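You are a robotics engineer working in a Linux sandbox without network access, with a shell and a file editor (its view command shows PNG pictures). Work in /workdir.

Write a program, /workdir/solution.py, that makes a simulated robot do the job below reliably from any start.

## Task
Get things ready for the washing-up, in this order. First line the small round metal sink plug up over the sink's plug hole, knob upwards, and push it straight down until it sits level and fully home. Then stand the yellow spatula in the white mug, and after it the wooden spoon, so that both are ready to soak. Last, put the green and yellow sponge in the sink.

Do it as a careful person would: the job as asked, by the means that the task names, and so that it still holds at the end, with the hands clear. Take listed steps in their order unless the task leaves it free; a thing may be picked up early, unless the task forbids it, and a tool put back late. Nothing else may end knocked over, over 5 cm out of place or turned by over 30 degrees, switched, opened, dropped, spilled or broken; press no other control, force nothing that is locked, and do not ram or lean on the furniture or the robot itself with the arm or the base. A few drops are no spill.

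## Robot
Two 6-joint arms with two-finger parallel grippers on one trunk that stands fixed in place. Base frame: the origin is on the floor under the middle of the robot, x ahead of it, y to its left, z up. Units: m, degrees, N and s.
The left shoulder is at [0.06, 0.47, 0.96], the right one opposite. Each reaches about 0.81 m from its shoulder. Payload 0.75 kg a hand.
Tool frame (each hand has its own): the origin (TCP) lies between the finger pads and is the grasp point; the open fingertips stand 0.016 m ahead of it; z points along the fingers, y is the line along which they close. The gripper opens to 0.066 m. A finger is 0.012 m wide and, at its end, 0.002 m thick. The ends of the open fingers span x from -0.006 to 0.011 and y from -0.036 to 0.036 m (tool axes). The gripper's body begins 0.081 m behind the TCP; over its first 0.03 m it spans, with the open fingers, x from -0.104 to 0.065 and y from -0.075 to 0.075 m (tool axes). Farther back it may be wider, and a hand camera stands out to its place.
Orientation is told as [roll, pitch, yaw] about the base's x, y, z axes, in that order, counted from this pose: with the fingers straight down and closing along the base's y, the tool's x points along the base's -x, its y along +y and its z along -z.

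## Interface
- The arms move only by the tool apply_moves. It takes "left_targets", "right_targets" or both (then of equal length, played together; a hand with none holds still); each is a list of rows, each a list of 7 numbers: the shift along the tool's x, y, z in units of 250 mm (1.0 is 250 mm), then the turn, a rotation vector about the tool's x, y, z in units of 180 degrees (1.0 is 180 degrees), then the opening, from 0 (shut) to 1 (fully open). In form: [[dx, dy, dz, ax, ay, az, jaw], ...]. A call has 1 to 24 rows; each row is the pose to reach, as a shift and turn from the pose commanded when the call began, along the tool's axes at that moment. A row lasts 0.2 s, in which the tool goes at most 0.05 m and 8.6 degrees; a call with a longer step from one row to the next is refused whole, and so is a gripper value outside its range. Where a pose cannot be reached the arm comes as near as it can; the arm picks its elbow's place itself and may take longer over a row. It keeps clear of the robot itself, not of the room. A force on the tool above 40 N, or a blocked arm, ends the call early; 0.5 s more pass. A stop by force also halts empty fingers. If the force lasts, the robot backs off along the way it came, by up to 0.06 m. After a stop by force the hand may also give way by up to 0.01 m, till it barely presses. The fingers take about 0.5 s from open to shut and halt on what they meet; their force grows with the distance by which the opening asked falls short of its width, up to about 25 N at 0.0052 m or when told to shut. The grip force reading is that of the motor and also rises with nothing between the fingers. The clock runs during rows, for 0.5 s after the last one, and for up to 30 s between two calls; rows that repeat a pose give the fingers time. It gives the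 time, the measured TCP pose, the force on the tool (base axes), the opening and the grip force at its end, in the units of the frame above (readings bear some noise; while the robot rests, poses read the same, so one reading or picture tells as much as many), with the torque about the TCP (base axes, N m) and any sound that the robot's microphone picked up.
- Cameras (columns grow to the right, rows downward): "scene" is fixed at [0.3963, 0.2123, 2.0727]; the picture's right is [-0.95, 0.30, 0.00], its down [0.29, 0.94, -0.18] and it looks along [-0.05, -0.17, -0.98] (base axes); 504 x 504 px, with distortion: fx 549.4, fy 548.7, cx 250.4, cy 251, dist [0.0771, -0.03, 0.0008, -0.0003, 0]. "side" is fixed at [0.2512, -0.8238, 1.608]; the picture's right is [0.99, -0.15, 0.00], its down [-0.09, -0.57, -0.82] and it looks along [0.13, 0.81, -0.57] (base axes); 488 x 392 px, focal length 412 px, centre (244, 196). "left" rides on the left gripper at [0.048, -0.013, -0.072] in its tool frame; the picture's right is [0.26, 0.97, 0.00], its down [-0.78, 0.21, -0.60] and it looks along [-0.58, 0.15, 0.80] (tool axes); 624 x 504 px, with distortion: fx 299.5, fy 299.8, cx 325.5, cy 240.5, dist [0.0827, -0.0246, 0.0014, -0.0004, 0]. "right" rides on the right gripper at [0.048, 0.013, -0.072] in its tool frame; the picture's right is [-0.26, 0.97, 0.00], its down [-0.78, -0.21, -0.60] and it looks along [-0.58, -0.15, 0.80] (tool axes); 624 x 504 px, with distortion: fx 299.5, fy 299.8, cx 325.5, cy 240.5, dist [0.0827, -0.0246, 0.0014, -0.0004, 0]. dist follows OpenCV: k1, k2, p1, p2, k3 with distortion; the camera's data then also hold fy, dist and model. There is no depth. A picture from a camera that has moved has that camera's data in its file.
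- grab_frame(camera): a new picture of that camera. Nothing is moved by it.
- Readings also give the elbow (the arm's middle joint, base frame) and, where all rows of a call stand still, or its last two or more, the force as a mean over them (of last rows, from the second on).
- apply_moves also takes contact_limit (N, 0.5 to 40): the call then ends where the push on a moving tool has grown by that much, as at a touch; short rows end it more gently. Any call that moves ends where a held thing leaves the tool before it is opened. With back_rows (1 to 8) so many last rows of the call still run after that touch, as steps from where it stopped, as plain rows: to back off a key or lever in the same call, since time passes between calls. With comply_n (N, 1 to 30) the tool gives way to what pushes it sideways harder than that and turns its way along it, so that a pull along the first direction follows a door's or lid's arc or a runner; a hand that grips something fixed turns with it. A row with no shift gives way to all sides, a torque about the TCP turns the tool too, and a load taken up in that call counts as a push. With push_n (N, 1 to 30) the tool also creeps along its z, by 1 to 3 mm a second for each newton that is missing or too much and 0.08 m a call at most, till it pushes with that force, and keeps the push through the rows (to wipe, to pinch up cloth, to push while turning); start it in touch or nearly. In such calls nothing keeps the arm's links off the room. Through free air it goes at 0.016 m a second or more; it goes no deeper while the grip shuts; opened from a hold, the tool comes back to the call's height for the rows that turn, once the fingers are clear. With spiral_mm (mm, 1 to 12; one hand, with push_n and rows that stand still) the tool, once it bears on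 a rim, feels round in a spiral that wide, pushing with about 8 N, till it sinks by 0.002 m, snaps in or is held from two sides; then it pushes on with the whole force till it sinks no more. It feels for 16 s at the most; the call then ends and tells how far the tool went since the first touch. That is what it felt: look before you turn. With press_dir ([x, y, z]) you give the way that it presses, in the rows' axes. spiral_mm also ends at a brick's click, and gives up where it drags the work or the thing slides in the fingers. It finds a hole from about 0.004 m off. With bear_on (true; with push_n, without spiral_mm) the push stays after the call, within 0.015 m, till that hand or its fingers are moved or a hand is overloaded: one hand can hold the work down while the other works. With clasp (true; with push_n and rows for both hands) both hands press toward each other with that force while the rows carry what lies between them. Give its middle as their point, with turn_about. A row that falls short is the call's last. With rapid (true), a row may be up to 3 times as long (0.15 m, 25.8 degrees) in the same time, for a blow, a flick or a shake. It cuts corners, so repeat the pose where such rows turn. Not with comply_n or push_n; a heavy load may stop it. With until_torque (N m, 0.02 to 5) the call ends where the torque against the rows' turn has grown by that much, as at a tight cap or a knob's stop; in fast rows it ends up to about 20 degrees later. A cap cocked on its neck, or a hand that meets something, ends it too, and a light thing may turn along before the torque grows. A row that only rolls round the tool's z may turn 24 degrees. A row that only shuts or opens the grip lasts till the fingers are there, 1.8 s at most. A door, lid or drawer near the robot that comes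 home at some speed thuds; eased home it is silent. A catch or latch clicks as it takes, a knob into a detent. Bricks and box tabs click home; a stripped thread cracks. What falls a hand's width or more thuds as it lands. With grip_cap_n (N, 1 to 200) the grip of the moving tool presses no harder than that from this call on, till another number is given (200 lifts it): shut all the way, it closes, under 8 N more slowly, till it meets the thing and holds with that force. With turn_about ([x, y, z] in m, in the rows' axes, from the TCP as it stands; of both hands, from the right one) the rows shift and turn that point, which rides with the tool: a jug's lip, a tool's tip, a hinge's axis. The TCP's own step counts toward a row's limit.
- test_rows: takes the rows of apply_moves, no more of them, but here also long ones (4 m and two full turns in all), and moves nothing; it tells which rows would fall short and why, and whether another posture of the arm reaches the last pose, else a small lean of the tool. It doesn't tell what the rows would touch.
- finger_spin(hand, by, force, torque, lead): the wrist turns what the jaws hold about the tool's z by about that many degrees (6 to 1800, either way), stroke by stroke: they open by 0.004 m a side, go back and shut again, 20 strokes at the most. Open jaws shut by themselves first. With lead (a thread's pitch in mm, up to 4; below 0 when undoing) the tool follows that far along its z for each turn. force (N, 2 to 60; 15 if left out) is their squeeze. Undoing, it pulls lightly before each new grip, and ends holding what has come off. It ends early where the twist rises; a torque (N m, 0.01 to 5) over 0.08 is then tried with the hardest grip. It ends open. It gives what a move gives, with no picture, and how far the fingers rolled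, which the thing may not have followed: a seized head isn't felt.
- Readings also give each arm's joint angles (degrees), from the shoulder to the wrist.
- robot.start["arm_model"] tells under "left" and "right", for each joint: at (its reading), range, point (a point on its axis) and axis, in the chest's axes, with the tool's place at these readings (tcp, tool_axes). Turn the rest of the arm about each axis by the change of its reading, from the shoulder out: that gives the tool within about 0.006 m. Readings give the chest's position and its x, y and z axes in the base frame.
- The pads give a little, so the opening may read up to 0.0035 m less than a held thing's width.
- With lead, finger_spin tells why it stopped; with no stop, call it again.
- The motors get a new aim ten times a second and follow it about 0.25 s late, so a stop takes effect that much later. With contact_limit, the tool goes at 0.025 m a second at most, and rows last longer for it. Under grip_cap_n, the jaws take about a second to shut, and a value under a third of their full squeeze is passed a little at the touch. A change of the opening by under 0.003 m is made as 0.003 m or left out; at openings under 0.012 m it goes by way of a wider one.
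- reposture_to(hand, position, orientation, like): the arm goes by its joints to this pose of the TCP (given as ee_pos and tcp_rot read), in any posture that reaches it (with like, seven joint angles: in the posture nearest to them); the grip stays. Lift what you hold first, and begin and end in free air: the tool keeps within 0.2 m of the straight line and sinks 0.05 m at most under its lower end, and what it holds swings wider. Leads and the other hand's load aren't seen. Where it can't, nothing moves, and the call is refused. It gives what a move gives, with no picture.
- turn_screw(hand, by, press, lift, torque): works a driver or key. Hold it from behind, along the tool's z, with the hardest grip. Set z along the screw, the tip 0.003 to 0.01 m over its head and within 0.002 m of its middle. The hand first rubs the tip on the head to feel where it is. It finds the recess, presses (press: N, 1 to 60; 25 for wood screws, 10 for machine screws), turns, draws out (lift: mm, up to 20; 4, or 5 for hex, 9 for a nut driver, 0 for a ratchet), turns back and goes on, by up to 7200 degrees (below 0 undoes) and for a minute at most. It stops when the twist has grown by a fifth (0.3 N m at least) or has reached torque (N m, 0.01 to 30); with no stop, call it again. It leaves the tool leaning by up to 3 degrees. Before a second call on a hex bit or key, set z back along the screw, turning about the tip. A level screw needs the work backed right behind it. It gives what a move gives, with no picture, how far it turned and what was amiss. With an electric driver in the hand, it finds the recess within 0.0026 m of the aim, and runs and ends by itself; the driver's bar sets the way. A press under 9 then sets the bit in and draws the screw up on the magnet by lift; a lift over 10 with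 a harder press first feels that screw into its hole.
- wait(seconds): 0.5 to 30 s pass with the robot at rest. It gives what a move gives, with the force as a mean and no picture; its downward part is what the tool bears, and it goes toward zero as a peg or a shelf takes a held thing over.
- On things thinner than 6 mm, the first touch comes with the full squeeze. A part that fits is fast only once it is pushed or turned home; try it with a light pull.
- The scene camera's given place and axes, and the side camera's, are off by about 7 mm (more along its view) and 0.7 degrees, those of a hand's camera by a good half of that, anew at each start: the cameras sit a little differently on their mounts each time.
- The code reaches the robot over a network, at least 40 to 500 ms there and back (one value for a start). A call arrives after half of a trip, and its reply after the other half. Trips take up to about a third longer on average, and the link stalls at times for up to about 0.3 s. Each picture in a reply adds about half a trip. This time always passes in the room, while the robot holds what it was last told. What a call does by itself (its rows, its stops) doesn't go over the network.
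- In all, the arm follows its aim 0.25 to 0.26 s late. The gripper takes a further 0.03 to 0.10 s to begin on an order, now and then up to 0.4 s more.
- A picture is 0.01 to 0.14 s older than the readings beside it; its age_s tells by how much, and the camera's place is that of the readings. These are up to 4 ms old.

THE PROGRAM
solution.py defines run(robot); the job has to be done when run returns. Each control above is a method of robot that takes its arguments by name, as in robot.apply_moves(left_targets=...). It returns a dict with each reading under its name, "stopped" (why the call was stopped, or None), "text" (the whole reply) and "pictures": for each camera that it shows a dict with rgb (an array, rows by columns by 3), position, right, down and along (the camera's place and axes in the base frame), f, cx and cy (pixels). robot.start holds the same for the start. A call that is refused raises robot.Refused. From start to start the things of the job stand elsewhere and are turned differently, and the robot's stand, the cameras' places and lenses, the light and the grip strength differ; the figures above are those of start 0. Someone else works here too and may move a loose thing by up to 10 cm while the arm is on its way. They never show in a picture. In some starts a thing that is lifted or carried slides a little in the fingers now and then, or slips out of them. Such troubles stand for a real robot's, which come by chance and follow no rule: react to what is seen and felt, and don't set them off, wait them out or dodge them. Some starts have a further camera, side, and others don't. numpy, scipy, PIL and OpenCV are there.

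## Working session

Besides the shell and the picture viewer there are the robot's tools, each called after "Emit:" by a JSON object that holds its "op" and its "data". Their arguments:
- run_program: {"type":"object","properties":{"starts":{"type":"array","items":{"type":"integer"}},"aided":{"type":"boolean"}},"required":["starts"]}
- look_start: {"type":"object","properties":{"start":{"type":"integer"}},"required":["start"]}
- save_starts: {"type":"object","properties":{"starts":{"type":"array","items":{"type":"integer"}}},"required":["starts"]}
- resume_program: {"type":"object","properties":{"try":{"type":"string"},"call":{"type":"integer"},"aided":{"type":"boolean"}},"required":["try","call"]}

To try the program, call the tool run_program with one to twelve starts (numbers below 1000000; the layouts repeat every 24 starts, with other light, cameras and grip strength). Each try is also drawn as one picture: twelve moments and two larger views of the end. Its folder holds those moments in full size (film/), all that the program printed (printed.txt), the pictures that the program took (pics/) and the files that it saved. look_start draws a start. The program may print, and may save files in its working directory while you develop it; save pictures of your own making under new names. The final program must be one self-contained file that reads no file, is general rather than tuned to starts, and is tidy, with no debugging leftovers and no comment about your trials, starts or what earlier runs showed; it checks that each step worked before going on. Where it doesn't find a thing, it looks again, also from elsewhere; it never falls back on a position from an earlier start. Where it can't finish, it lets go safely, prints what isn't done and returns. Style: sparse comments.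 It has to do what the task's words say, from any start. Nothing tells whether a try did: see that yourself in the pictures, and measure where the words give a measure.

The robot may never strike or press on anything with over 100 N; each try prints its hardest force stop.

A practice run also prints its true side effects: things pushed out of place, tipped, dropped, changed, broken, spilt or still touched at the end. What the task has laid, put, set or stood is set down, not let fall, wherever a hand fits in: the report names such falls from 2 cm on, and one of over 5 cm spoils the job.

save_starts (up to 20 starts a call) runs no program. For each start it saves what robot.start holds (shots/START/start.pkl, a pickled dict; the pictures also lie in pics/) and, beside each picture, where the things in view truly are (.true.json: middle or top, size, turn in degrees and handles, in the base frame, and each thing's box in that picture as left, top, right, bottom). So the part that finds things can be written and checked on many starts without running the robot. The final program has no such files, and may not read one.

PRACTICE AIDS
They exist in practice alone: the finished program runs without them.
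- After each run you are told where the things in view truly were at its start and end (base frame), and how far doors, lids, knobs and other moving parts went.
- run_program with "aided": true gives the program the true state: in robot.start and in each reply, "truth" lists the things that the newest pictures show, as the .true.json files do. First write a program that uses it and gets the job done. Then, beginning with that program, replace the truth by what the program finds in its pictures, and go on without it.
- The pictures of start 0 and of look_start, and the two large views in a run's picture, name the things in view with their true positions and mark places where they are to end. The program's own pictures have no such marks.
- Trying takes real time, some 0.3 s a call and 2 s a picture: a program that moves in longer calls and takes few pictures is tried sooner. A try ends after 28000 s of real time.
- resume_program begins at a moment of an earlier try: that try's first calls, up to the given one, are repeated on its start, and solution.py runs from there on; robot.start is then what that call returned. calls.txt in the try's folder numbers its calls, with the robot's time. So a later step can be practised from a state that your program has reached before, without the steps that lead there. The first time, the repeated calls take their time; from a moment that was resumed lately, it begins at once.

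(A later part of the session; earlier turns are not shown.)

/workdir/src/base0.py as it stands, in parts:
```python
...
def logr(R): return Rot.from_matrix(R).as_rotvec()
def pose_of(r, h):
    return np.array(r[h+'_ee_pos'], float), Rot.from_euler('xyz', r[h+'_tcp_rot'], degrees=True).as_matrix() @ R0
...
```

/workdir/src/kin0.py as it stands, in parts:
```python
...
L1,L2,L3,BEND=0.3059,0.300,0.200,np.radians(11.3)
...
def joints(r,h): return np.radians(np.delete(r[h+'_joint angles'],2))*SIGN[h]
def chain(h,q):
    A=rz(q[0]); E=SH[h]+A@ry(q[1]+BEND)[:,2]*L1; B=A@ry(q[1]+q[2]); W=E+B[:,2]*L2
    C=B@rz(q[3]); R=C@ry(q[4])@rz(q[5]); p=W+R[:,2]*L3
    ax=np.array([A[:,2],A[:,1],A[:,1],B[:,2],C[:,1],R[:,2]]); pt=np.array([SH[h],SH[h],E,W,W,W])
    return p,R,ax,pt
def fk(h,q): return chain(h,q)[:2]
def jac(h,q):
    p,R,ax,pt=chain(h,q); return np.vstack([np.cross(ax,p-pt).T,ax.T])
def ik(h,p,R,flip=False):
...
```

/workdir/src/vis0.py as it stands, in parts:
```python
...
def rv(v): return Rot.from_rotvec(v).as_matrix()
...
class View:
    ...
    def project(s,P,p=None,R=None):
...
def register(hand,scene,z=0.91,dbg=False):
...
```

Emit:
{"op": "run_program", "data": {"starts": [1,2,3,4]}}

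```text
start 1: the program ran to its end; ended at 161 s after 123 calls; force stops 0; side effects: none; picture: runs/004_start1/film.png
truly, at the start (base frame, m): plug middle [0.366, -0.044, 0.923], turned -105.0 degrees; kitchen sink plug hole top [0.673, -0.161, 0.74], turned -90.0 degrees; spatula middle [0.486, 0.394, 0.913], turned -180.0 degrees; mug middle [0.52, 0.189, 0.957], turned 123.0 degrees; wooden spoon middle [0.361, 0.181, 0.918], turned 90.0 degrees; sponge middle [0.366, -0.314, 0.926]; sink bowl inside top [0.643, -0.161, 0.74], turned -90.0 degrees
truly, at the end (base frame, m): plug middle [0.366, -0.044, 0.923], turned -105.0 degrees; kitchen sink plug hole top [0.673, -0.161, 0.74], turned -90.0 degrees; spatula middle [0.486, 0.394, 0.913], turned -180.0 degrees; mug middle [0.52, 0.189, 0.957], turned 123.0 degrees; wooden spoon middle [0.361, 0.181, 0.918], turned 90.0 degrees; sponge middle [0.366, -0.314, 0.926]; sink bowl inside top [0.643, -0.161, 0.74], turned -90.0 degrees; milk pan middle [0.464, -0.782, 1.007], turned 160.0 degrees; kettle switch middle [0.624, 0.262, 0.948], turned to 0.0 degrees (shut 0.0, open 14.0); kettle lid middle [0.721, 0.314, 1.125], turned to -0.0 degrees (shut 0.0, open 82.0); kettle middle [0.72, 0.286, 1.024], turned -90.0 degrees
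truly, parts that move: kettle switch turns from 0 (shut) to 14 (open) degrees: 0 at the start, 0 to 0 on the way, 0 at the end; kettle lid turns from 0 (shut) to 82 (open) degrees: -0 at the start, -0 to -0 on the way, -0 at the end; top kitchen unit drawer slides from 0 (shut) to 475 (open) mm: 0 at the start, 0 to 0 on the way, 0 at the end; tap spout turns from 0 (shut) to 60 (open) degrees: 0 at the start, 0 to 0 on the way, 0 at the end
time: 2.1
left_ee_pos: [0.3006, 0.4703, 1.188]
left_tcp_rot: [0.0, 0.4, 0.0]
left_contact_force: [-1.7, 0.7, -4.0]
left_ft_torque: [-0.01, -0.32, 0.01]
left_width: 0.066
left_grip_force: 0.1
left_joint angles: [-0.1, -17.1, 0.0, 82.8, 0.0, 114.7, -0.2]
left_elbow: [0.0291, 0.47, 1.2642]
right_ee_pos

start 2: the program ran to its end; ended at 122 s after 123 calls; force stops 0; side effects: none; picture: runs/004_start2/film.png
truly, at the start (base frame, m): plug middle [0.323, -0.105, 0.923], turned 161.0 degrees; kitchen sink plug hole top [0.623, -0.211, 0.74], turned -90.0 degrees; spatula middle [0.418, 0.352, 0.913], turned -173.0 degrees; mug middle [0.496, 0.236, 0.957], turned -102.0 degrees; wooden spoon middle [0.33, 0.15, 0.918], turned -90.0 degrees; sponge middle [0.324, -0.269, 0.926]; sink bowl inside top [0.593, -0.211, 0.74], turned -90.0 degrees; kettle switch middle [0.573, 0.212, 0.948], turned to 0.0 degrees (shut 0.0, open 14.0); kettle lid middle [0.671, 0.264, 1.125], turned to -0.0 degrees (shut 0.0, open 82.0)
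truly, at the end (base frame, m): plug middle [0.323, -0.105, 0.923], turned 161.0 degrees; kitchen sink plug hole top [0.623, -0.211, 0.74], turned -90.0 degrees; spatula middle [0.418, 0.352, 0.913], turned -173.0 degrees; mug middle [0.496, 0.236, 0.957], turned -102.0 degrees; wooden spoon middle [0.33, 0.15, 0.918], turned -90.0 degrees; sponge middle [0.324, -0.269, 0.926]; sink bowl inside top [0.593, -0.211, 0.74], turned -90.0 degrees; kettle switch middle [0.573, 0.212, 0.948], turned to 0.0 degrees (shut 0.0, open 14.0); kettle lid middle [0.671, 0.264, 1.125], turned to -0.0 degrees (shut 0.0, open 82.0); milk pan middle [0.414, -0.832, 1.007], turned 160.0 degrees; kettle middle [0.67, 0.236, 1.024], turned -90.0 degrees; kettle base middle [0.67, 0.268, 0.921], turned -90.0 degrees
truly, parts that move: kettle switch turns from 0 (shut) to 14 (open) degrees: 0 at the start, 0 to 0 on the way, 0 at the end; kettle lid turns from 0 (shut) to 82 (open) degrees: -0 at the start, -0 to -0 on the way, -0 at the end; top kitchen unit drawer slides from 0 (shut) to 475 (open) mm: 0 at the start, 0 to 0 on the way, 0 at the end; tap spout turns from 0 (shut) to 60 (open) degrees: 0 at the start, 0 to 0 on the way, 0 at the end; tap lever turns from 0 (shut) to 40 (open) degrees: 0 at the start, 0 to 0 on the way, 0 at the end
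time: 1.7
left_ee_pos: [0.2581, 0.133, 1.1924]
left_tcp_rot: [0.4, 0.3, -0.1]
left_contact_force: [-0.5, -0.1, -0.6]
left_ft_torque: [-0.05, -0.1, 0.02]
left_width: 0.066
left_grip_force: 0.0
left_joint angles: [59.5, 15.8, 0.0, 42.1, 0.1, 122.7, 59.5]
left_elbow: [0.1301, 0.3499, 1.233]
right_ee_po

start 3: the program ran to its end; ended at 142 s after 123 calls; force stops 0; side effects: none; picture: runs/004_start3/film.png
truly, at the start (base frame, m): plug middle [0.261, -0.051, 0.923], turned -78.0 degrees; kitchen sink plug hole top [0.573, -0.21, 0.74], turned -90.0 degrees; spatula middle [0.351, 0.293, 0.913], turned 95.0 degrees; mug middle [0.45, 0.208, 0.957], turned 90.0 degrees; wooden spoon middle [0.261, 0.155, 0.918], turned 91.0 degrees; sponge middle [0.263, -0.38, 0.926]; sink bowl inside top [0.543, -0.21, 0.74], turned -90.0 degrees; kettle lid middle [0.621, 0.265, 1.125], turned to -0.0 degrees (shut 0.0, open 82.0); tap spout middle [0.7, -0.21, 1.182], turned to 0.0 degrees (shut 0.0, open 60.0); kettle switch middle [0.523, 0.213, 0.948], turned to 0.0 degrees (shut 0.0, open 14.0); kettle middle [0.62, 0.237, 1.024], turned -90.0 degrees
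truly, at the end (base frame, m): plug middle [0.261, -0.051, 0.923], turned -78.0 degrees; kitchen sink plug hole top [0.573, -0.21, 0.74], turned -90.0 degrees; spatula middle [0.351, 0.293, 0.913], turned 95.0 degrees; mug middle [0.45, 0.208, 0.957], turned 90.0 degrees; wooden spoon middle [0.261, 0.155, 0.918], turned 91.0 degrees; sponge middle [0.263, -0.38, 0.926]; sink bowl inside top [0.543, -0.21, 0.74], turned -90.0 degrees; kettle lid middle [0.621, 0.265, 1.125], turned to -0.0 degrees (shut 0.0, open 82.0); kettle switch middle [0.523, 0.213, 0.948], turned to 0.0 degrees (shut 0.0, open 14.0); kettle middle [0.62, 0.237, 1.024], turned -90.0 degrees; kettle base middle [0.62, 0.268, 0.921], turned -90.0 degrees; top kitchen unit drawer middle [0.478, 0.207, 0.79], slid to 0.0 (shut 0.0, open 0.475); washing-up liquid middle [0.75, -0.53, 1.022], turned -80.0 degrees
truly, parts that move: kettle lid turns from 0 (shut) to 82 (open) degrees: -0 at the start, -0 to -0 on the way, -0 at the end; tap spout turns from 0 (shut) to 60 (open) degrees: 0 at the start, 0 to 0 on the way, 0 at the end; kettle switch turns from 0 (shut) to 14 (open) degrees: 0 at the start, 0 to 0 on the way, 0 at the end; top kitchen unit drawer slides from 0 (shut) to 475 (open) mm: 0 at the start, 0 to 0 on the way, 0 at the end; tap lever turns from 0 (shut) to 40 (open) degrees: 0 at the start, 0 to 0 on the way, 0 at the end; wall cupboard light button slides from 0 (shut) to 2 (open) mm: -0 at the start, -0 to -0 on the way, -0 at the end; second kitchen unit drawer slides from 0 (shut) to 475 (open) mm: 0 at the start, 0 to 0 on the way, 0 at the end
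time: 1.7
left_ee_pos: [0.3009, 0.4695, 1.1906]
left_tcp_rot: [-0.1, 0.4, 0.0]
left_contact_force: [-3.1, -0.4, -3.5]
left_ft_torque: [0.0, -0.27, 0.03]
left_width: 0.0661
left_grip_force: 0.1
left_joint angles: [0.1, -16.8, 0.0, 82.0, 0.1, 115.3, 0.1]
left_elbow: [0.03, 0.4699, 1.264]
right_ee_pos:

start 4: the program ran to its end; ended at 114 s after 123 calls; force stops 0; side effects: none; picture: runs/004_start4/film.png
truly, at the start (base frame, m): plug middle [0.312, -0.074, 0.923], turned -29.0 degrees; kitchen sink plug hole top [0.623, -0.211, 0.74], turned -90.0 degrees; spatula middle [0.433, 0.269, 0.913], turned -64.0 degrees; mug middle [0.461, 0.054, 0.957], turned -145.0 degrees; wooden spoon middle [0.33, 0.15, 0.918], turned -90.0 degrees; sponge middle [0.336, -0.297, 0.927]; sink bowl inside top [0.593, -0.211, 0.74], turned -90.0 degrees; kettle lid middle [0.671, 0.264, 1.125], turned to -0.0 degrees (shut 0.0, open 82.0); kettle switch middle [0.573, 0.212, 0.948], turned to 0.0 degrees (shut 0.0, open 14.0); tap spout middle [0.75, -0.211, 1.182], turned to 0.0 degrees (shut 0.0, open 60.0)
truly, at the end (base frame, m): plug middle [0.312, -0.074, 0.923], turned -29.0 degrees; kitchen sink plug hole top [0.623, -0.211, 0.74], turned -90.0 degrees; spatula middle [0.433, 0.269, 0.913], turned -64.0 degrees; mug middle [0.461, 0.054, 0.957], turned -145.0 degrees; wooden spoon middle [0.33, 0.15, 0.918], turned -90.0 degrees; sponge middle [0.336, -0.297, 0.927]; sink bowl inside top [0.593, -0.211, 0.74], turned -90.0 degrees; kettle switch middle [0.573, 0.212, 0.948], turned to 0.0 degrees (shut 0.0, open 14.0); kettle lid middle [0.671, 0.264, 1.125], turned to -0.0 degrees (shut 0.0, open 82.0); milk pan middle [0.414, -0.832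, 1.007], turned 160.0 degrees; kettle middle [0.67, 0.236, 1.024], turned -90.0 degrees; kettle base middle [0.67, 0.268, 0.921], turned -90.0 degrees
truly, parts that move: kettle lid turns from 0 (shut) to 82 (open) degrees: -0 at the start, -0 to -0 on the way, -0 at the end; kettle switch turns from 0 (shut) to 14 (open) degrees: 0 at the start, 0 to 0 on the way, 0 at the end; tap spout turns from 0 (shut) to 60 (open) degrees: 0 at the start, 0 to 0 on the way, 0 at the end; top kitchen unit drawer slides from 0 (shut) to 475 (open) mm: 0 at the start, 0 to 0 on the way, 0 at the end; tap lever turns from 0 (shut) to 40 (open) degrees: 0 at the start, 0 to 0 on the way, 0 at the end
time: 1.6
left_ee_pos: [0.3011, 0.4699, 1.1879]
left_tcp_rot: [-0.2, 0.5, -0.1]
left_contact_force: [1.0, -1.4, 0.6]
left_ft_torque: [0.08, -0.07, 0.06]
left_width: 0.066
left_grip_force: 0.1
left_joint angles: [-0.2, -17.0, 0.0, 82.7, 0.3, 114.8, -0.2]
left_elbow: [0.0288, 0.4701, 1.2641]
right_ee_
```

```bash
cd /workdir; cat src/base0.py src/kin0.py > src/bk.py; cat > t4.py <<'E'
import sys,pickle; sys.path.insert(0,'src')
from bk import *
np.set_printoptions(precision=2,suppress=True,linewidth=200)
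import glob
for s in (1,2,3,4):
  D=pickle.load(open(f'runs/004_start{s}/moves.pkl','rb'))
  for hh in ('right','left'):
    E=[];T=[];G=[];fe=[];tg=[];dq=[];prev=None
    for h,pc,Rc,r,tag in D:
        if h!=hh: continue
        q=joints(r,h); p,R=pose_of(r,h); qc=ik(h,pc,Rc); pf,Rf=fk(h,q); fe.append(np.r_[(pf-p)*1000,np.degrees(logr(Rf@R.T))])
        tau=jac(h,q).T@np.r_[r[h+'_contact_force'],r[h+'_ft_torque']]
        _,_,ax,pt=chain(h,q)
        g=[np.sin(q[1]+BEND),np.sin(q[1]+q[2])]
        E.append(np.degrees(qc-q)); T.append(tau); tg.append(tag); G.append([*g,*jac(h,q)[2]]); dq.append(np.zeros(6) if prev is None else np.degrees(q-prev)); prev=q
        if s==1 and h=='right' and len(E)>12 and len(E)<30: print(tag.ljust(6),'e',E[-1],'tau',tau,'dq',dq[-1].round(1))
    E,T,G,dq=map(np.array,(E,T,G,dq))
    print(s,hh,'fk err',np.mean(fe,0),np.std(fe,0))
    o=[]
    for j in range(6):
        A=np.c_[T[:,j],np.ones(len(E))]; c=np.linalg.lstsq(A,E[:,j],rcond=None)[0]
        big=(np.array(tg)=='big')&(np.abs(dq[:,j])>3)
        o.append('j%d k%.2f b%.2f r%.2f fr%.2f'%(j,c[0],c[1],np.std(A@c-E[:,j]),np.mean((E[big,j]-c[1])*np.sign(dq[big,j]))))
    print('   ',' | '.join(o))
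E
python3 t4.py
```

```text
       e [ 0.19 -0.32 -0.44 -0.2   0.17  0.19] tau [-0.22  0.85  2.46 -0.17  1.35 -0.03] dq [ 0.   0.  -0.1  0.   0.   0. ]
       e [ 0.19 -0.32 -0.44 -0.2   0.17  0.19] tau [-0.36  0.21  1.99 -0.2   1.33  0.02] dq [0. 0. 0. 0. 0. 0.]
big    e [-0.18 -1.77  0.28 -0.51 -0.3   0.45] tau [ 2.19  0.48 -3.83 -0.39 -2.53 -0.06] dq [ -6.2 -16.4  32.  -38.6 -15.5  48. ]
big    e [ 0.15  0.48 -2.02 -0.    0.93  0.18] tau [-1.47  1.15  4.76  0.33  3.04 -0.01] dq [ 10.1  17.3 -37.1  14.3  22.2   2.6]
big    e [-0.33 -2.12  0.47  0.49 -0.5  -0.02] tau [ 0.27 -0.72 -5.11  0.23 -3.3  -0.01] dq [-6.6 -3.9  3.  27.8 -0.7  7.4]
wait   e [-0.23 -2.02  0.27  0.19 -0.4  -0.12] tau [ 0.04 -0.28 -4.37  0.1  -3.02  0.  ] dq [-0.1 -0.1  0.2  0.3 -0.1  0.1]
small  e [-0.14 -1.78  0.19  0.16 -0.34  0.02] tau [ 0.07 -1.05 -4.97  0.19 -3.    0.04] dq [-0.1  0.   0.8  0.5 -1.3 -0.1]
small  e [ 0.23 -0.05 -1.08  0.01  0.4   0.15] tau [ 0.36  1.78  5.38 -0.12  2.92 -0.04] dq [ 0.1  0.1 -1.   0.5  0.1  0.8]
small  e [ 0.02 -0.11 -0.84  0.08  0.29 -0.  ] tau [ 0.2   1.7   5.49 -0.12  3.13  0.01] dq [ 0.1  0.8 -1.9 -0.2  1.6 -0.2]
big    e [-0.19 -1.74  0.23  0.19 -0.54 -0.21] tau [-0.25 -0.21 -4.62  0.   -2.91  0.03] dq [  -8.7  -17.8   25.    -1.   -29.5 -109.9]
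big    e [ 0.31 -0.1  -0.78 -0.12  0.42  0.49] tau [-1.41  0.45  4.21  0.25  2.21 -0.  ] dq [ 28.3  10.5  -8.3 -28.3  28.8 116.5]
big    e [-0.1  -0.14 -0.73  0.15  0.23 -0.19] tau [ 0.46  1.27  4.71 -0.15  2.11 -0.  ] dq [ -34.3  -15.6   19.    32.1  -25.2 -137.8]
wait   e [ 0.   -0.24 -0.43  0.15 -0.07 -0.09] tau [ 0.27  0.42  3.24 -0.2   1.67 -0.02] dq [-0.1  0.1 -0.3  0.   0.3 -0.1]
small  e [ 0.17 -0.21 -0.54  0.11  0.04 -0.06] tau [-0.08  0.39  2.33 -0.2   1.36 -0.01] dq [0.5 0.1 0.  0.  0.  0.4]
small  e [-0.06  0.08 -0.88  0.14 -0.18 -0.12] tau [ 0.4   1.19  4.31 -0.15  2.58  0.04] dq [-1.4  0.9  0.   0.   0.  -2. ]
small  e [-0.45 -0.05 -0.52  0.58 -0.32 -0.33] tau [ 0.35  0.76  3.98 -0.19  2.5   0.02] dq [-1.8  0.  -0.1  0.7 -0.1 -1.3]
big    e [-0.02 -0.02 -1.31 -0.12  0.49  0.29] tau [-0.78  2.54  5.92  0.34  3.58 -0.01] dq [ 25.1  33.7 -39.1 -19.2  15.3 110.2]
1 right fk err [ 0.22  0.29 -0.26  0.    0.04  0.05] [0.18 0.26 0.29 0.04 0.05 0.05]
    j0 k-0.07 b0.09 r0.20 fr0.13 | j1 k0.42 b-0.93 r0.63 fr0.76 | j2 k-0.14 b-0.32 r0.25 fr0.61 | j3 k0.19 b-0.06 r0.22 fr0.24 | j4 k0.07 b0.11 r0.26 fr0.26 | j5 k-3.47 b0.12 r0.22 fr0.29
1 left fk err [ 0.35 -0.13 -0.22 -0.    0.04 -0.04] [0.21 0.18 0.23 0.06 0.05 0.05]
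    j0 k0.06 b-0.04 r0.25 fr0.30 | j1 k0.52 b-1.20 r0.55 fr0.80 | j2 k-0.12 b-0.32 r0.17 fr0.56 | j3 k0.40 b0.06 r0.29 fr0.33 | j4 k0.04 b0.05 r0.28 fr0.21 | j5 k-0.02 b-0.15 r0.35 fr0.45
2 right fk err [ 0.27  0.33 -0.36 -0.02  0.02  0.07] [0.25 0.19 0.28 0.05 0.06 0.05]
    j0 k-0.05 b-0.13 r0.24 fr0.25 | j1 k0.19 b-0.85 r0.78 fr0.79 | j2 k-0.10 b-0.33 r0.33 fr0.50 | j3 k-0.02 b0.07 r0.26 fr0.32 | j4 k0.01 b0.03 r0.30 fr0.27 | j5 k-2.06 b-0.08 r0.27 fr0.33
2 left fk err [ 0.35 -0.26 -0.19  0.    0.04 -0.04] [0.19 0.23 0.23 0.05 0.04 0.05]
    j0 k-0.13 b-0.08 r0.26 fr0.30 | j1 k0.26 b-0.84 r0.55 fr0.61 | j2 k-0.14 b-0.31 r0.22 fr0.53 | j3 k0.05 b0.24 r0.33 fr0.40 | j4 k0.05 b0.12 r0.28 fr0.40 | j5 k-1.87 b-0.07 r0.34 fr0.19
3 right fk err [ 0.33  0.25 -0.26 -0.01  0.03  0.04] [0.23 0.18 0.26 0.04 0.05 0.06]
    j0 k-0.18 b0.14 r0.24 fr0.24 | j1 k0.45 b-0.78 r0.67 fr0.81 | j2 k-0.14 b-0.62 r0.66 fr0.62 | j3 k-0.14 b-0.07 r0.22 fr0.31 | j4 k0.11 b0.20 r0.46 fr0.37 | j5 k-4.65 b0.16 r0.29 fr0.42
3 left fk err [ 0.28 -0.2  -0.14 -0.01  0.03 -0.03] [0.16 0.22 0.29 0.05 0.05 0.05]
    j0 k-0.05 b-0.08 r0.22 fr0.22 | j1 k0.33 b-0.93 r0.55 fr0.96 | j2 k-0.13 b-0.31 r0.28 fr0.72 | j3 k0.00 b0.16 r0.28 fr0.31 | j4 k0.04 b0.10 r0.26 fr0.30 | j5 k-0.13 b-0.14 r0.30 fr0.34
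4 right fk err [ 0.3   0.25 -0.26 -0.01  0.03  0.03] [0.17 0.21 0.19 0.05 0.04 0.05]
    j0 k-0.03 b-0.10 r0.26 fr0.23 | j1 k0.18 b-0.84 r0.74 fr0.62 | j2 k-0.14 b-0.41 r0.27 fr0.60 | j3 k0.07 b-0.09 r0.23 fr0.28 | j4 k0.05 b0.04 r0.33 fr0.43 | j5 k-3.37 b-0.03 r0.30 fr0.36
4 left fk err [ 0.36 -0.21 -0.16  0.    0.02 -0.04] [0.13 0.26 0.24 0.05 0.05 0.06]
    j0 k-0.16 b-0.01 r0.21 fr0.19 | j1 k0.51 b-0.99 r0.50 fr0.81 | j2 k-0.16 b-0.49 r0.30 fr0.89 | j3 k0.31 b0.04 r0.21 fr0.24 | j4 k0.06 b0.09 r0.37 fr0.39 | j5 k0.76 b-0.01 r0.25 fr0.32
```

```bash
cd /workdir; cat > t5.py <<'E'
import sys,pickle,time; sys.path.insert(0,'src')
from vis0 import *
from base0 import pose_of
from scipy.ndimage import map_coordinates as mc
np.set_printoptions(precision=2,suppress=True,linewidth=200)
def samples(M,wd):
    A,A2,B,C,D=M.reshape(5,3)+[0,(wd-0.066)/2,0]; P=[];T=[];G=[]
    for sg in (1,-1):
        m=np.array([1,sg,1])
        for a,b,n in ((C,A2,14),(A,B,5),(B,D,14)):
            a=a*m;b=b*m
            t=np.linspace(0.1,0.9,n)[:,None] if n>5 else np.linspace(0.3,0.8,n)[:,None]
            P.append(a+(b-a)*t); T.append(np.tile((b-a)/np.linalg.norm(b-a),(n,1))); G+= [sg]*n
    return np.vstack(P),np.vstack(T),np.array(G)
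def proj(v,P,T,G,p,R):
    u=v.project(P,p,R); t=v.project(P+T*1e-4,p,R)-u; t/=np.linalg.norm(t,axis=-1,keepdims=True)+1e-12
    return u,np.stack([-t[...,1],t[...,0]],-1)*G[:,None]
def meas(f,M,p,R,w):
    v=f['v']; P,T,G=samples(M,f['wd']); u,n=proj(v,P,T,G,p,R)
    s=np.arange(-w,w+.01,0.5); q=u[:,None]+n[:,None]*s[None,:,None]
    I=mc(f['g'],[q[...,1],q[...,0]],order=1,mode='nearest')
    d=np.gradient(I,axis=1); k=d[:,2:-2].argmax(1)+2; i=np.arange(len(k))
    ok=(d[i,k]>3)&(u[:,0]>w)&(u[:,0]<v.w-w)&(u[:,1]<v.h-w)&(I[i,np.maximum(k-7,0)]<60)
    W=np.maximum(np.stack([d[i,k+j] for j in (-2,-1,0,1,2)],1),0); off=s[k]+(W*np.arange(-2,3)*0.5).sum(1)/(W.sum(1)+1e-9)
    f['e'],f['ok'],f['n']=u+n*off[:,None],ok,n
def resid(it,M,x):
    o=[]
    for f in it['F']:
        P,T,G=samples(M,f['wd']); u,n=proj(f['v'],P,T,G,it['p']+x[:3],rv(x[3:])@it['R']); o.append(((f['e']-u)*n).sum(1)*f['ok']/0.3)
    return np.concatenate(o+[x[:3]/0.0035,x[3:]/0.005])
M=np.array([10.1,33.,16.01,8.1,33.96,16.,-1.9,32.91,15.99,16.8,46.03,-20.,-19.59,36.67,-49.96])/1000
items=[]
def fr(pic,wd):
    v=View(pic); return dict(v=v,g=cv2.GaussianBlur(v.rgb.mean(2),(0,0),0.8),wd=wd)
RN={}
for h in ('left','right'):
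  ps=[];Rs=[]
  for s in range(40):
    d=pickle.load(open(f'shots/{s}/start.pkl','rb')); v=View(d['pictures'][h]); p,R=pose_of(d,h); ps.append(R.T@(v.p-p)); Rs.append(R.T@v.R)
  pn,Rn=np.mean(ps,0),Rot.from_matrix(Rs).mean().as_matrix(); print(h,pn*1000,np.std(ps,0)*1000,np.degrees(logr(Rn)),np.degrees([logr(r@Rn.T) for r in Rs]).std(0))
  for s in range(40):
    d=pickle.load(open(f'shots/{s}/start.pkl','rb')); F=[fr(d['pictures'][h],0.066)]
    if 1<=s<=4:
        for l in pickle.load(open(f'runs/004_start{s}/log.pkl','rb')):
            if l['cam']==h and l['tag'] in('jaw 1','jaw 0.7','jaw 0.4','jaw 0.2'): F.append(fr(l['pic'],l['r'][h+'_width']))
        if s==1: print([f['wd'] for f in F])
    items.append(dict(F=F,p=pn,R=Rn,x=np.zeros(6),n=f'{h}{s}'))
def coarse(it,M):
    f=it['F'][0]; v=f['v']; P,T,G=samples(M,0.066); u,n=proj(v,P,T,G,it['p'],it['R'])
    m=cv2.GaussianBlur((f['g']<50).astype(np.float32),(0,0),3)
    a=np.arange(-12,12.1,1.5)/1000; D=np.stack(np.meshgrid(a,a,a),-1).reshape(-1,3)
    U=v.project(P[None]-D[:,None],it['p'],it['R'])
    g=lambda q: mc(m,[q[...,1],q[...,0]],order=0,mode='nearest')
    sc=(g(U-5*n)-g(U+5*n)).mean(1); k=sc.argmax(); it['x']=np.r_[D[k],0,0,0]
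for it in items: coarse(it,M)
def J(f,x,eps=1e-6):
    r=f(x); return r,np.stack([(f(x+eps*e)-r)/eps for e in np.eye(len(x))],1)
for rnd,w in enumerate([14,10,8,6,4,4,4,4]):
    for it in items:
        for f in it['F']: meas(f,M,it['p']+it['x'][:3],rv(it['x'][3:])@it['R'],w)
    for inner in range(3):
        N=15+6*len(items); H=np.zeros((N,N)); g=np.zeros(N); al=[]
        for k,it in enumerate(items):
            r,j=J(lambda z:resid(it,z[:15],z[15:]),np.r_[M,it['x']]); wt=1/(1+(r/(w/3))**2); wt[-6:]=1; al.append(np.abs(r[:-6][r[:-6]!=0]))
            ix=np.r_[:15,15+6*k:21+6*k]; H[np.ix_(ix,ix)]+=j.T@(j*wt[:,None]); g[ix]+=j.T@(wt*r)
        for i,val in ((2,.016),(5,.016),(8,.016),(11,-.02),(14,-.05)): H[i,i]+=1e10; g[i]+=1e10*(M[i]-val)
        H[0,0]+=1e8; g[0]+=1e8*(M[0]-M[3])
        dz=-np.linalg.solve(H+np.eye(N)*1e2,g); M=M+dz[:15]
        for k,it in enumerate(items): it['x']=it['x']+dz[15+6*k:21+6*k]
    X=np.array([it['x'] for it in items])*1000
    if rnd>5: print('med',np.median(np.concatenate(al))*0.3,'M',M*1000,'\n meanL',X[:40].mean(0),'meanR',X[40:].mean(0),'sd',X.std(0),flush=True)
for it in items[:6]+items[40:46]: print(it['n'],it['x']*1000,[round(float(np.median(np.abs(a[a!=0]))*.3),2) for a in resid(it,M,it['x'])[:-6].reshape(len(it['F']),-1)])
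pickle.dump({it['n']:(it['p']+it['x'][:3],rv(it['x'][3:])@it['R']) for it in items},open('mounts.pkl','wb'))
E
time python3 t5.py
```

```text
left [ 48.5  -12.82 -72.52] [0.54 0.55 0.52] [-31.17 -24.    72.44] [0.06 0.05 0.05]
[0.066, 0.066, 0.0459, 0.0261, 0.0129, 0.0653]
right [ 48.5   12.76 -72.37] [0.39 0.4  0.16] [-25.7  -33.37 100.8 ] [0.06 0.06 0.05]
[0.066, 0.066, 0.0459, 0.0261, 0.0129, 0.066]
med 0.048018622901803754 M [  8.3   33.09  16.     8.3   35.02  16.    -1.53  33.01  16.    15.52  50.76 -20.   -25.47  39.68 -50.  ] 
 meanL [ 0.77  0.36 -1.63 -3.   -0.38 -2.06] meanR [-0.77  0.26 -0.46  1.52  0.31  0.8 ] sd [3.18 2.7  3.94 4.52 3.85 3.99]
med 0.04799091159478622 M [  8.3   33.09  16.     8.3   35.02  16.    -1.52  33.01  16.    15.51  50.77 -20.   -25.47  39.68 -50.  ] 
 meanL [ 0.77  0.37 -1.63 -2.97 -0.35 -2.05] meanR [-0.77  0.25 -0.46  1.48  0.3   0.75] sd [3.18 2.7  3.94 4.52 3.86 3.97]
left0 [-3.85  4.15  4.37  0.73 -3.75  3.39] [0.05]
left1 [ 5.17 -6.62 -2.97  7.   -7.88 -5.55] [0.04, 0.03, 0.03, 0.39, 0.07, 0.37]
left2 [ 5.19 -1.14 -4.44 -6.42  2.43 -5.51] [0.06, 0.03, 0.04, 0.38, 0.13, 0.03]
left3 [ 0.43  2.53 -1.65 -6.24  1.05 -3.18] [0.03, 0.04, 0.03, 0.12, 0.06, 0.03]
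left4 [ 0.62 -2.39  3.76 -8.34  0.28  0.13] [0.05, 0.03, 0.03, 0.06, 0.11, 0.03]
left5 [ 6.63  4.03 -7.   -3.54  5.07  4.39] [0.02]
right0 [ 2.82 -2.54 -2.72  0.6   0.51 -1.14] [0.07]
right1 [-0.02  0.21  0.97  1.62  0.05  0.19] [0.36, 0.04, 0.04, 0.38, 0.38, 0.04]
right2 [-1.05 -4.38  3.53  2.21 -0.03  3.17] [0.06, 0.05, 0.04, 0.39, 0.09, 0.06]
right3 [-6.71  0.6   1.06  0.62 -5.53  3.43] [0.07, 0.04, 0.05, 0.07, 0.06, 0.04]
right4 [ 0.67 -2.7   0.06  1.1   3.22 -3.22] [0.06, 0.04, 0.04, 0.38, 0.38, 0.04]
right5 [ 2.51  0.99 -3.47  0.53  5.68 -6.87] [0.04]
real	0m15.924s
user	0m14.880s
sys	0m1.159s
```

```bash
cd /workdir; cat > t6.py <<'E'
import sys,pickle,time; sys.path.insert(0,'src')
from vis0 import *
from bk import *
np.set_printoptions(precision=1,suppress=True,linewidth=200)
MO=pickle.load(open('mounts.pkl','rb'))
for s in (1,2,3,4):
  L=pickle.load(open(f'runs/004_start{s}/log.pkl','rb'))
  sc=View(L[0]['pic'])
  for h in ('right','left'):
    rows=[];A=[];b=[]
    for l in L[1:]:
        if l['cam']!=h or not(l['tag'].startswith('rand') or l['tag']=='jaw 0.7'): continue
        v=View(l['pic']); tp,tR=pose_of(l['r'],h); mp,mR=MO[f'{h}{s}']; v.p=tp+tR@mp; v.R=tR@mR
        r=register(v,sc)
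        if r is None or r[0]<40: continue
        R=v.R@mR.T; p=v.p-R@mp; E=logr(R@tR.T); q=joints(l['r'],h)
        rows.append(np.r_[(p-tp)*1000,np.degrees(E)])
        if s==2: print(h,r[0],'dp',(p-tp)*1000,'rot',np.degrees(E),'tool',np.degrees(tR.T@E),'q',np.degrees(q).round())
        W=np.r_[1,1,1,.15,.15,.15][:,None]*1000
        S=np.array([[0,tp[2]-.91,-tp[1]],[-(tp[2]-.91),0,tp[0]-.4],[tp[1],-(tp[0]-.4),0]])
        A.append(W*np.c_[jac(h,q),np.vstack([np.c_[np.eye(3),S],np.c_[np.zeros((3,3)),np.eye(3)]])]); b.append(W[:,0]*np.r_[p-tp,E])
    rows=np.array(rows); A=np.vstack(A); b=np.concatenate(b)
    x=np.linalg.solve(A.T@A+np.diag([1/.03**2]*6+[1/.015**2]*3+[1/.012**2]*3),A.T@b); res=(A@x-b).reshape(-1,6)
    print(s,h,len(rows),'mean',rows.mean(0),'sd',rows.std(0),'\n      joint fit',np.degrees(x[:6]),x[6:9]*1000,np.degrees(x[9:]),'res',res.std(0)[:3],np.degrees(res.std(0)[3:]/150))
E
time python3 t6.py
```

```text
1 right 13 mean [ -5.2 -13.2   0.4  -0.1   1.4   1.9] sd [1.2 1.5 1.2 0.7 0.7 0.4] 
      joint fit [-0.8  0.3  0.7  1.4  0.  -2.8] [ -2.6 -11.8   7.1] [ 0.  -0.5 -0. ] res [0.5 1.2 0.5] [0.2 0.2 0.1]
1 left 13 mean [ -1.7 -10.8   0.2  -1.7  -0.    1.9] sd [1.5 0.6 3.9 0.4 0.9 0.3] 
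      joint fit [-0.6 -0.1  0.4 -0.8 -0.7 -2.7] [ 1.5 -7.9  5.3] [-0.7 -0.2 -0. ] res [0.7 0.6 3. ] [0.4 0.5 0.2]
right 110 dp [-2.6 -0.6 -4.2] rot [-0.4  1.6 -1.8] tool [0.4 1.6 1.7] q [ 42.  10.  71.   0. 100.  42.]
right 125 dp [-1.7 -2.6 -3.3] rot [-0.4  1.6 -1.7] tool [0.8 1.5 1.7] q [ 52.  14.  64.  -2. 102.  64.]
right 195 dp [-0.  -3.2 -7.6] rot [-0.3  1.5 -2. ] tool [0.6 1.5 1.9] q [ 62.  10.  76. -19.  70.  36.]
right 117 dp [-3.7 -3.5 -4.5] rot [-0.8  0.9 -1.6] tool [1.1 0.1 1.6] q [ 55.  16.  55.   1. 110. 102.]
right 82 dp [-2.7  6.1 -1.8] rot [ 1.6  1.9 -1.3] tool [-1.6  0.   2.3] q [ -0. -26. 112.  22.  77. -53.]
right 56 dp [-2.8  7.2 -0.6] rot [ 1.   2.1 -1.3] tool [-1.3  0.5  2.3] q [  1. -13. 100.  24.  74. -53.]
right 115 dp [-2.2 -1.4 -4.7] rot [ 0.8  1.6 -2.4] tool [0.9 1.6 2.3] q [ 38. -17. 112. -28.  57.  48.]
right 234 dp [-2.  -1.7 -5.6] rot [-0.4  1.9 -1.2] tool [-1.2  1.2  1.5] q [ 54.   7.  76.   3.  84. -12.]
right 46 dp [-4.5  0.9 -4. ] rot [ 1.5  1.6 -1.3] tool [-1.6 -0.7  1.9] q [ 14. -12.  94.  13.  88. -51.]
right 91 dp [-3.1 -0.9 -4.9] rot [-0.2  1.5 -1.9] tool [0.7 1.5 1.7] q [ 46.  10.  65. -10.  98.  48.]
right 186 dp [-0.9 -3.1 -6.5] rot [-0.5  1.3 -1.8] tool [0.8 1.4 1.6] q [ 63.  15.  64. -14.  90.  49.]
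right 210 dp [-0.9 -3.3 -5.9] rot [-0.7  1.7 -1.8] tool [-0.   1.8  1.8] q [61.  4. 84. -6. 82. 27.]
2 right 12 mean [-2.3 -0.5 -4.5  0.1  1.6 -1.7] sd [1.2 3.4 1.8 0.8 0.3 0.3] 
      joint fit [-0.3 -0.3  0.1  1.3  1.7  1.6] [ 5.   0.9 -5.9] [-0.4 -0.4  0. ] res [0.6 1.1 1. ] [0.3 0.3 0.2]
left 122 dp [ -3.9 -14.5  -0.9] rot [-1.4 -2.8 -1.7] tool [ 2.9 -1.9 -0.3] q [-61.   7.  84.  39.  87. -88.]
left 306 dp [ -2.1 -10.3  -5.2] rot [-1.1 -2.8  0.8] tool [ 2.2 -2.1 -0.7] q [-51.   1.  78.  -2. 103. -76.]
left 209 dp [ -3.3 -12.7  -1.8] rot [-1.4 -2.8 -1.2] tool [ 3.  -1.5 -0.5] q [-65.   8.  82.  32.  95. -98.]
left 203 dp [ 0.2 -8.  -2.5] rot [ 0.4 -2.8  0.7] tool [-1.7 -2.4 -0.6] q [-23. -10.  90.  -0.  97.   5.]
left 78 dp [ 0.2 -6.6 -4.4] rot [ 0.5 -3.1  0.7] tool [ 2.5 -1.8 -0.9] q [-22. -10.  90.   5. 100. -84.]
left 193 dp [ -2.4 -10.3   0.2] rot [-1.1 -2.3  0.3] tool [-1.1 -2.3  0.4] q [-43. -20. 105.  -6.  60.  10.]
left 201 dp [ 1.6 -7.5 -2.1] rot [ 0.4 -2.6  1.1] tool [-2.3 -1.6 -0.7] q [-19. -27. 104.  -5.  94.  24.]
left 318 dp [ -2.  -10.3  -5.9] rot [-0.5 -2.9  0.9] tool [ 0.8 -2.8 -0.9] q [-42.  21.  56.  -3. 106. -47.]
left 207 dp [-1.7 -9.9  0.2] rot [-1.  -2.3  0.6] tool [-1.5 -2.   0.4] q [-43. -27. 118. -12.  55.  20.]
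2 left 9 mean [ -1.5 -10.   -2.5  -0.6  -2.7   0.2] sd [1.7 2.3 2.1 0.8 0.2 0.9] 
      joint fit [-0.7 -0.  -0.2  1.3 -2.2 -1. ] [-6.4 -4.2 -5.7] [ 0.2 -0.2  0.1] res [0.4 0.9 0.7] [0.1 0.1 0.2]
3 right 11 mean [-8.3  4.6 -3.6  3.8  2.6 -0.2] sd [5.8 2.6 3.4 0.5 1.7 0.6] 
      joint fit [-1.2  0.   0.   4.7 -0.5 -0.8] [-1.9 -1.2 -0.5] [ 0.3 -0.3 -0.2] res [5.  1.5 1. ] [0.3 1.7 0.2]
3 left 12 mean [ 2.7  0.4 -3.3  4.  -1.6 -1.6] sd [2.3 2.  2.6 0.4 0.7 0.7] 
      joint fit [-1.1  0.2 -0.7  3.9  2.   1. ] [ 2.8 -5.4 -7.6] [ 0.2 -0.2 -0.2] res [0.8 1.  0.6] [0.2 0.3 0.2]
4 right 8 mean [10.6  9.6  5.   0.1 -2.4 -0.2] sd [3.9 2.5 2.3 1.3 0.7 0.6] 
      joint fit [ 1.3  0.9 -0.2 -1.9 -1.9  2.3] [ 7.9 -0.5  6.3] [-0.4 -0.5  0.4] res [1.1 0.8 1.8] [0.4 0.7 0.2]
4 left 12 mean [ 8.7  8.4 -1.  -1.2  2.1  0.7] sd [1.4 1.7 2.5 0.5 0.2 0.4] 
      joint fit [ 1.1 -0.1  0.8 -2.3  0.5  0.2] [12.4  4.8  6.5] [-0.3 -0.2 -0.1] res [0.4 0.4 0.6] [0.1 0.1 0.2]
real	1m12.088s
user	1m8.746s
sys	0m3.659s
```

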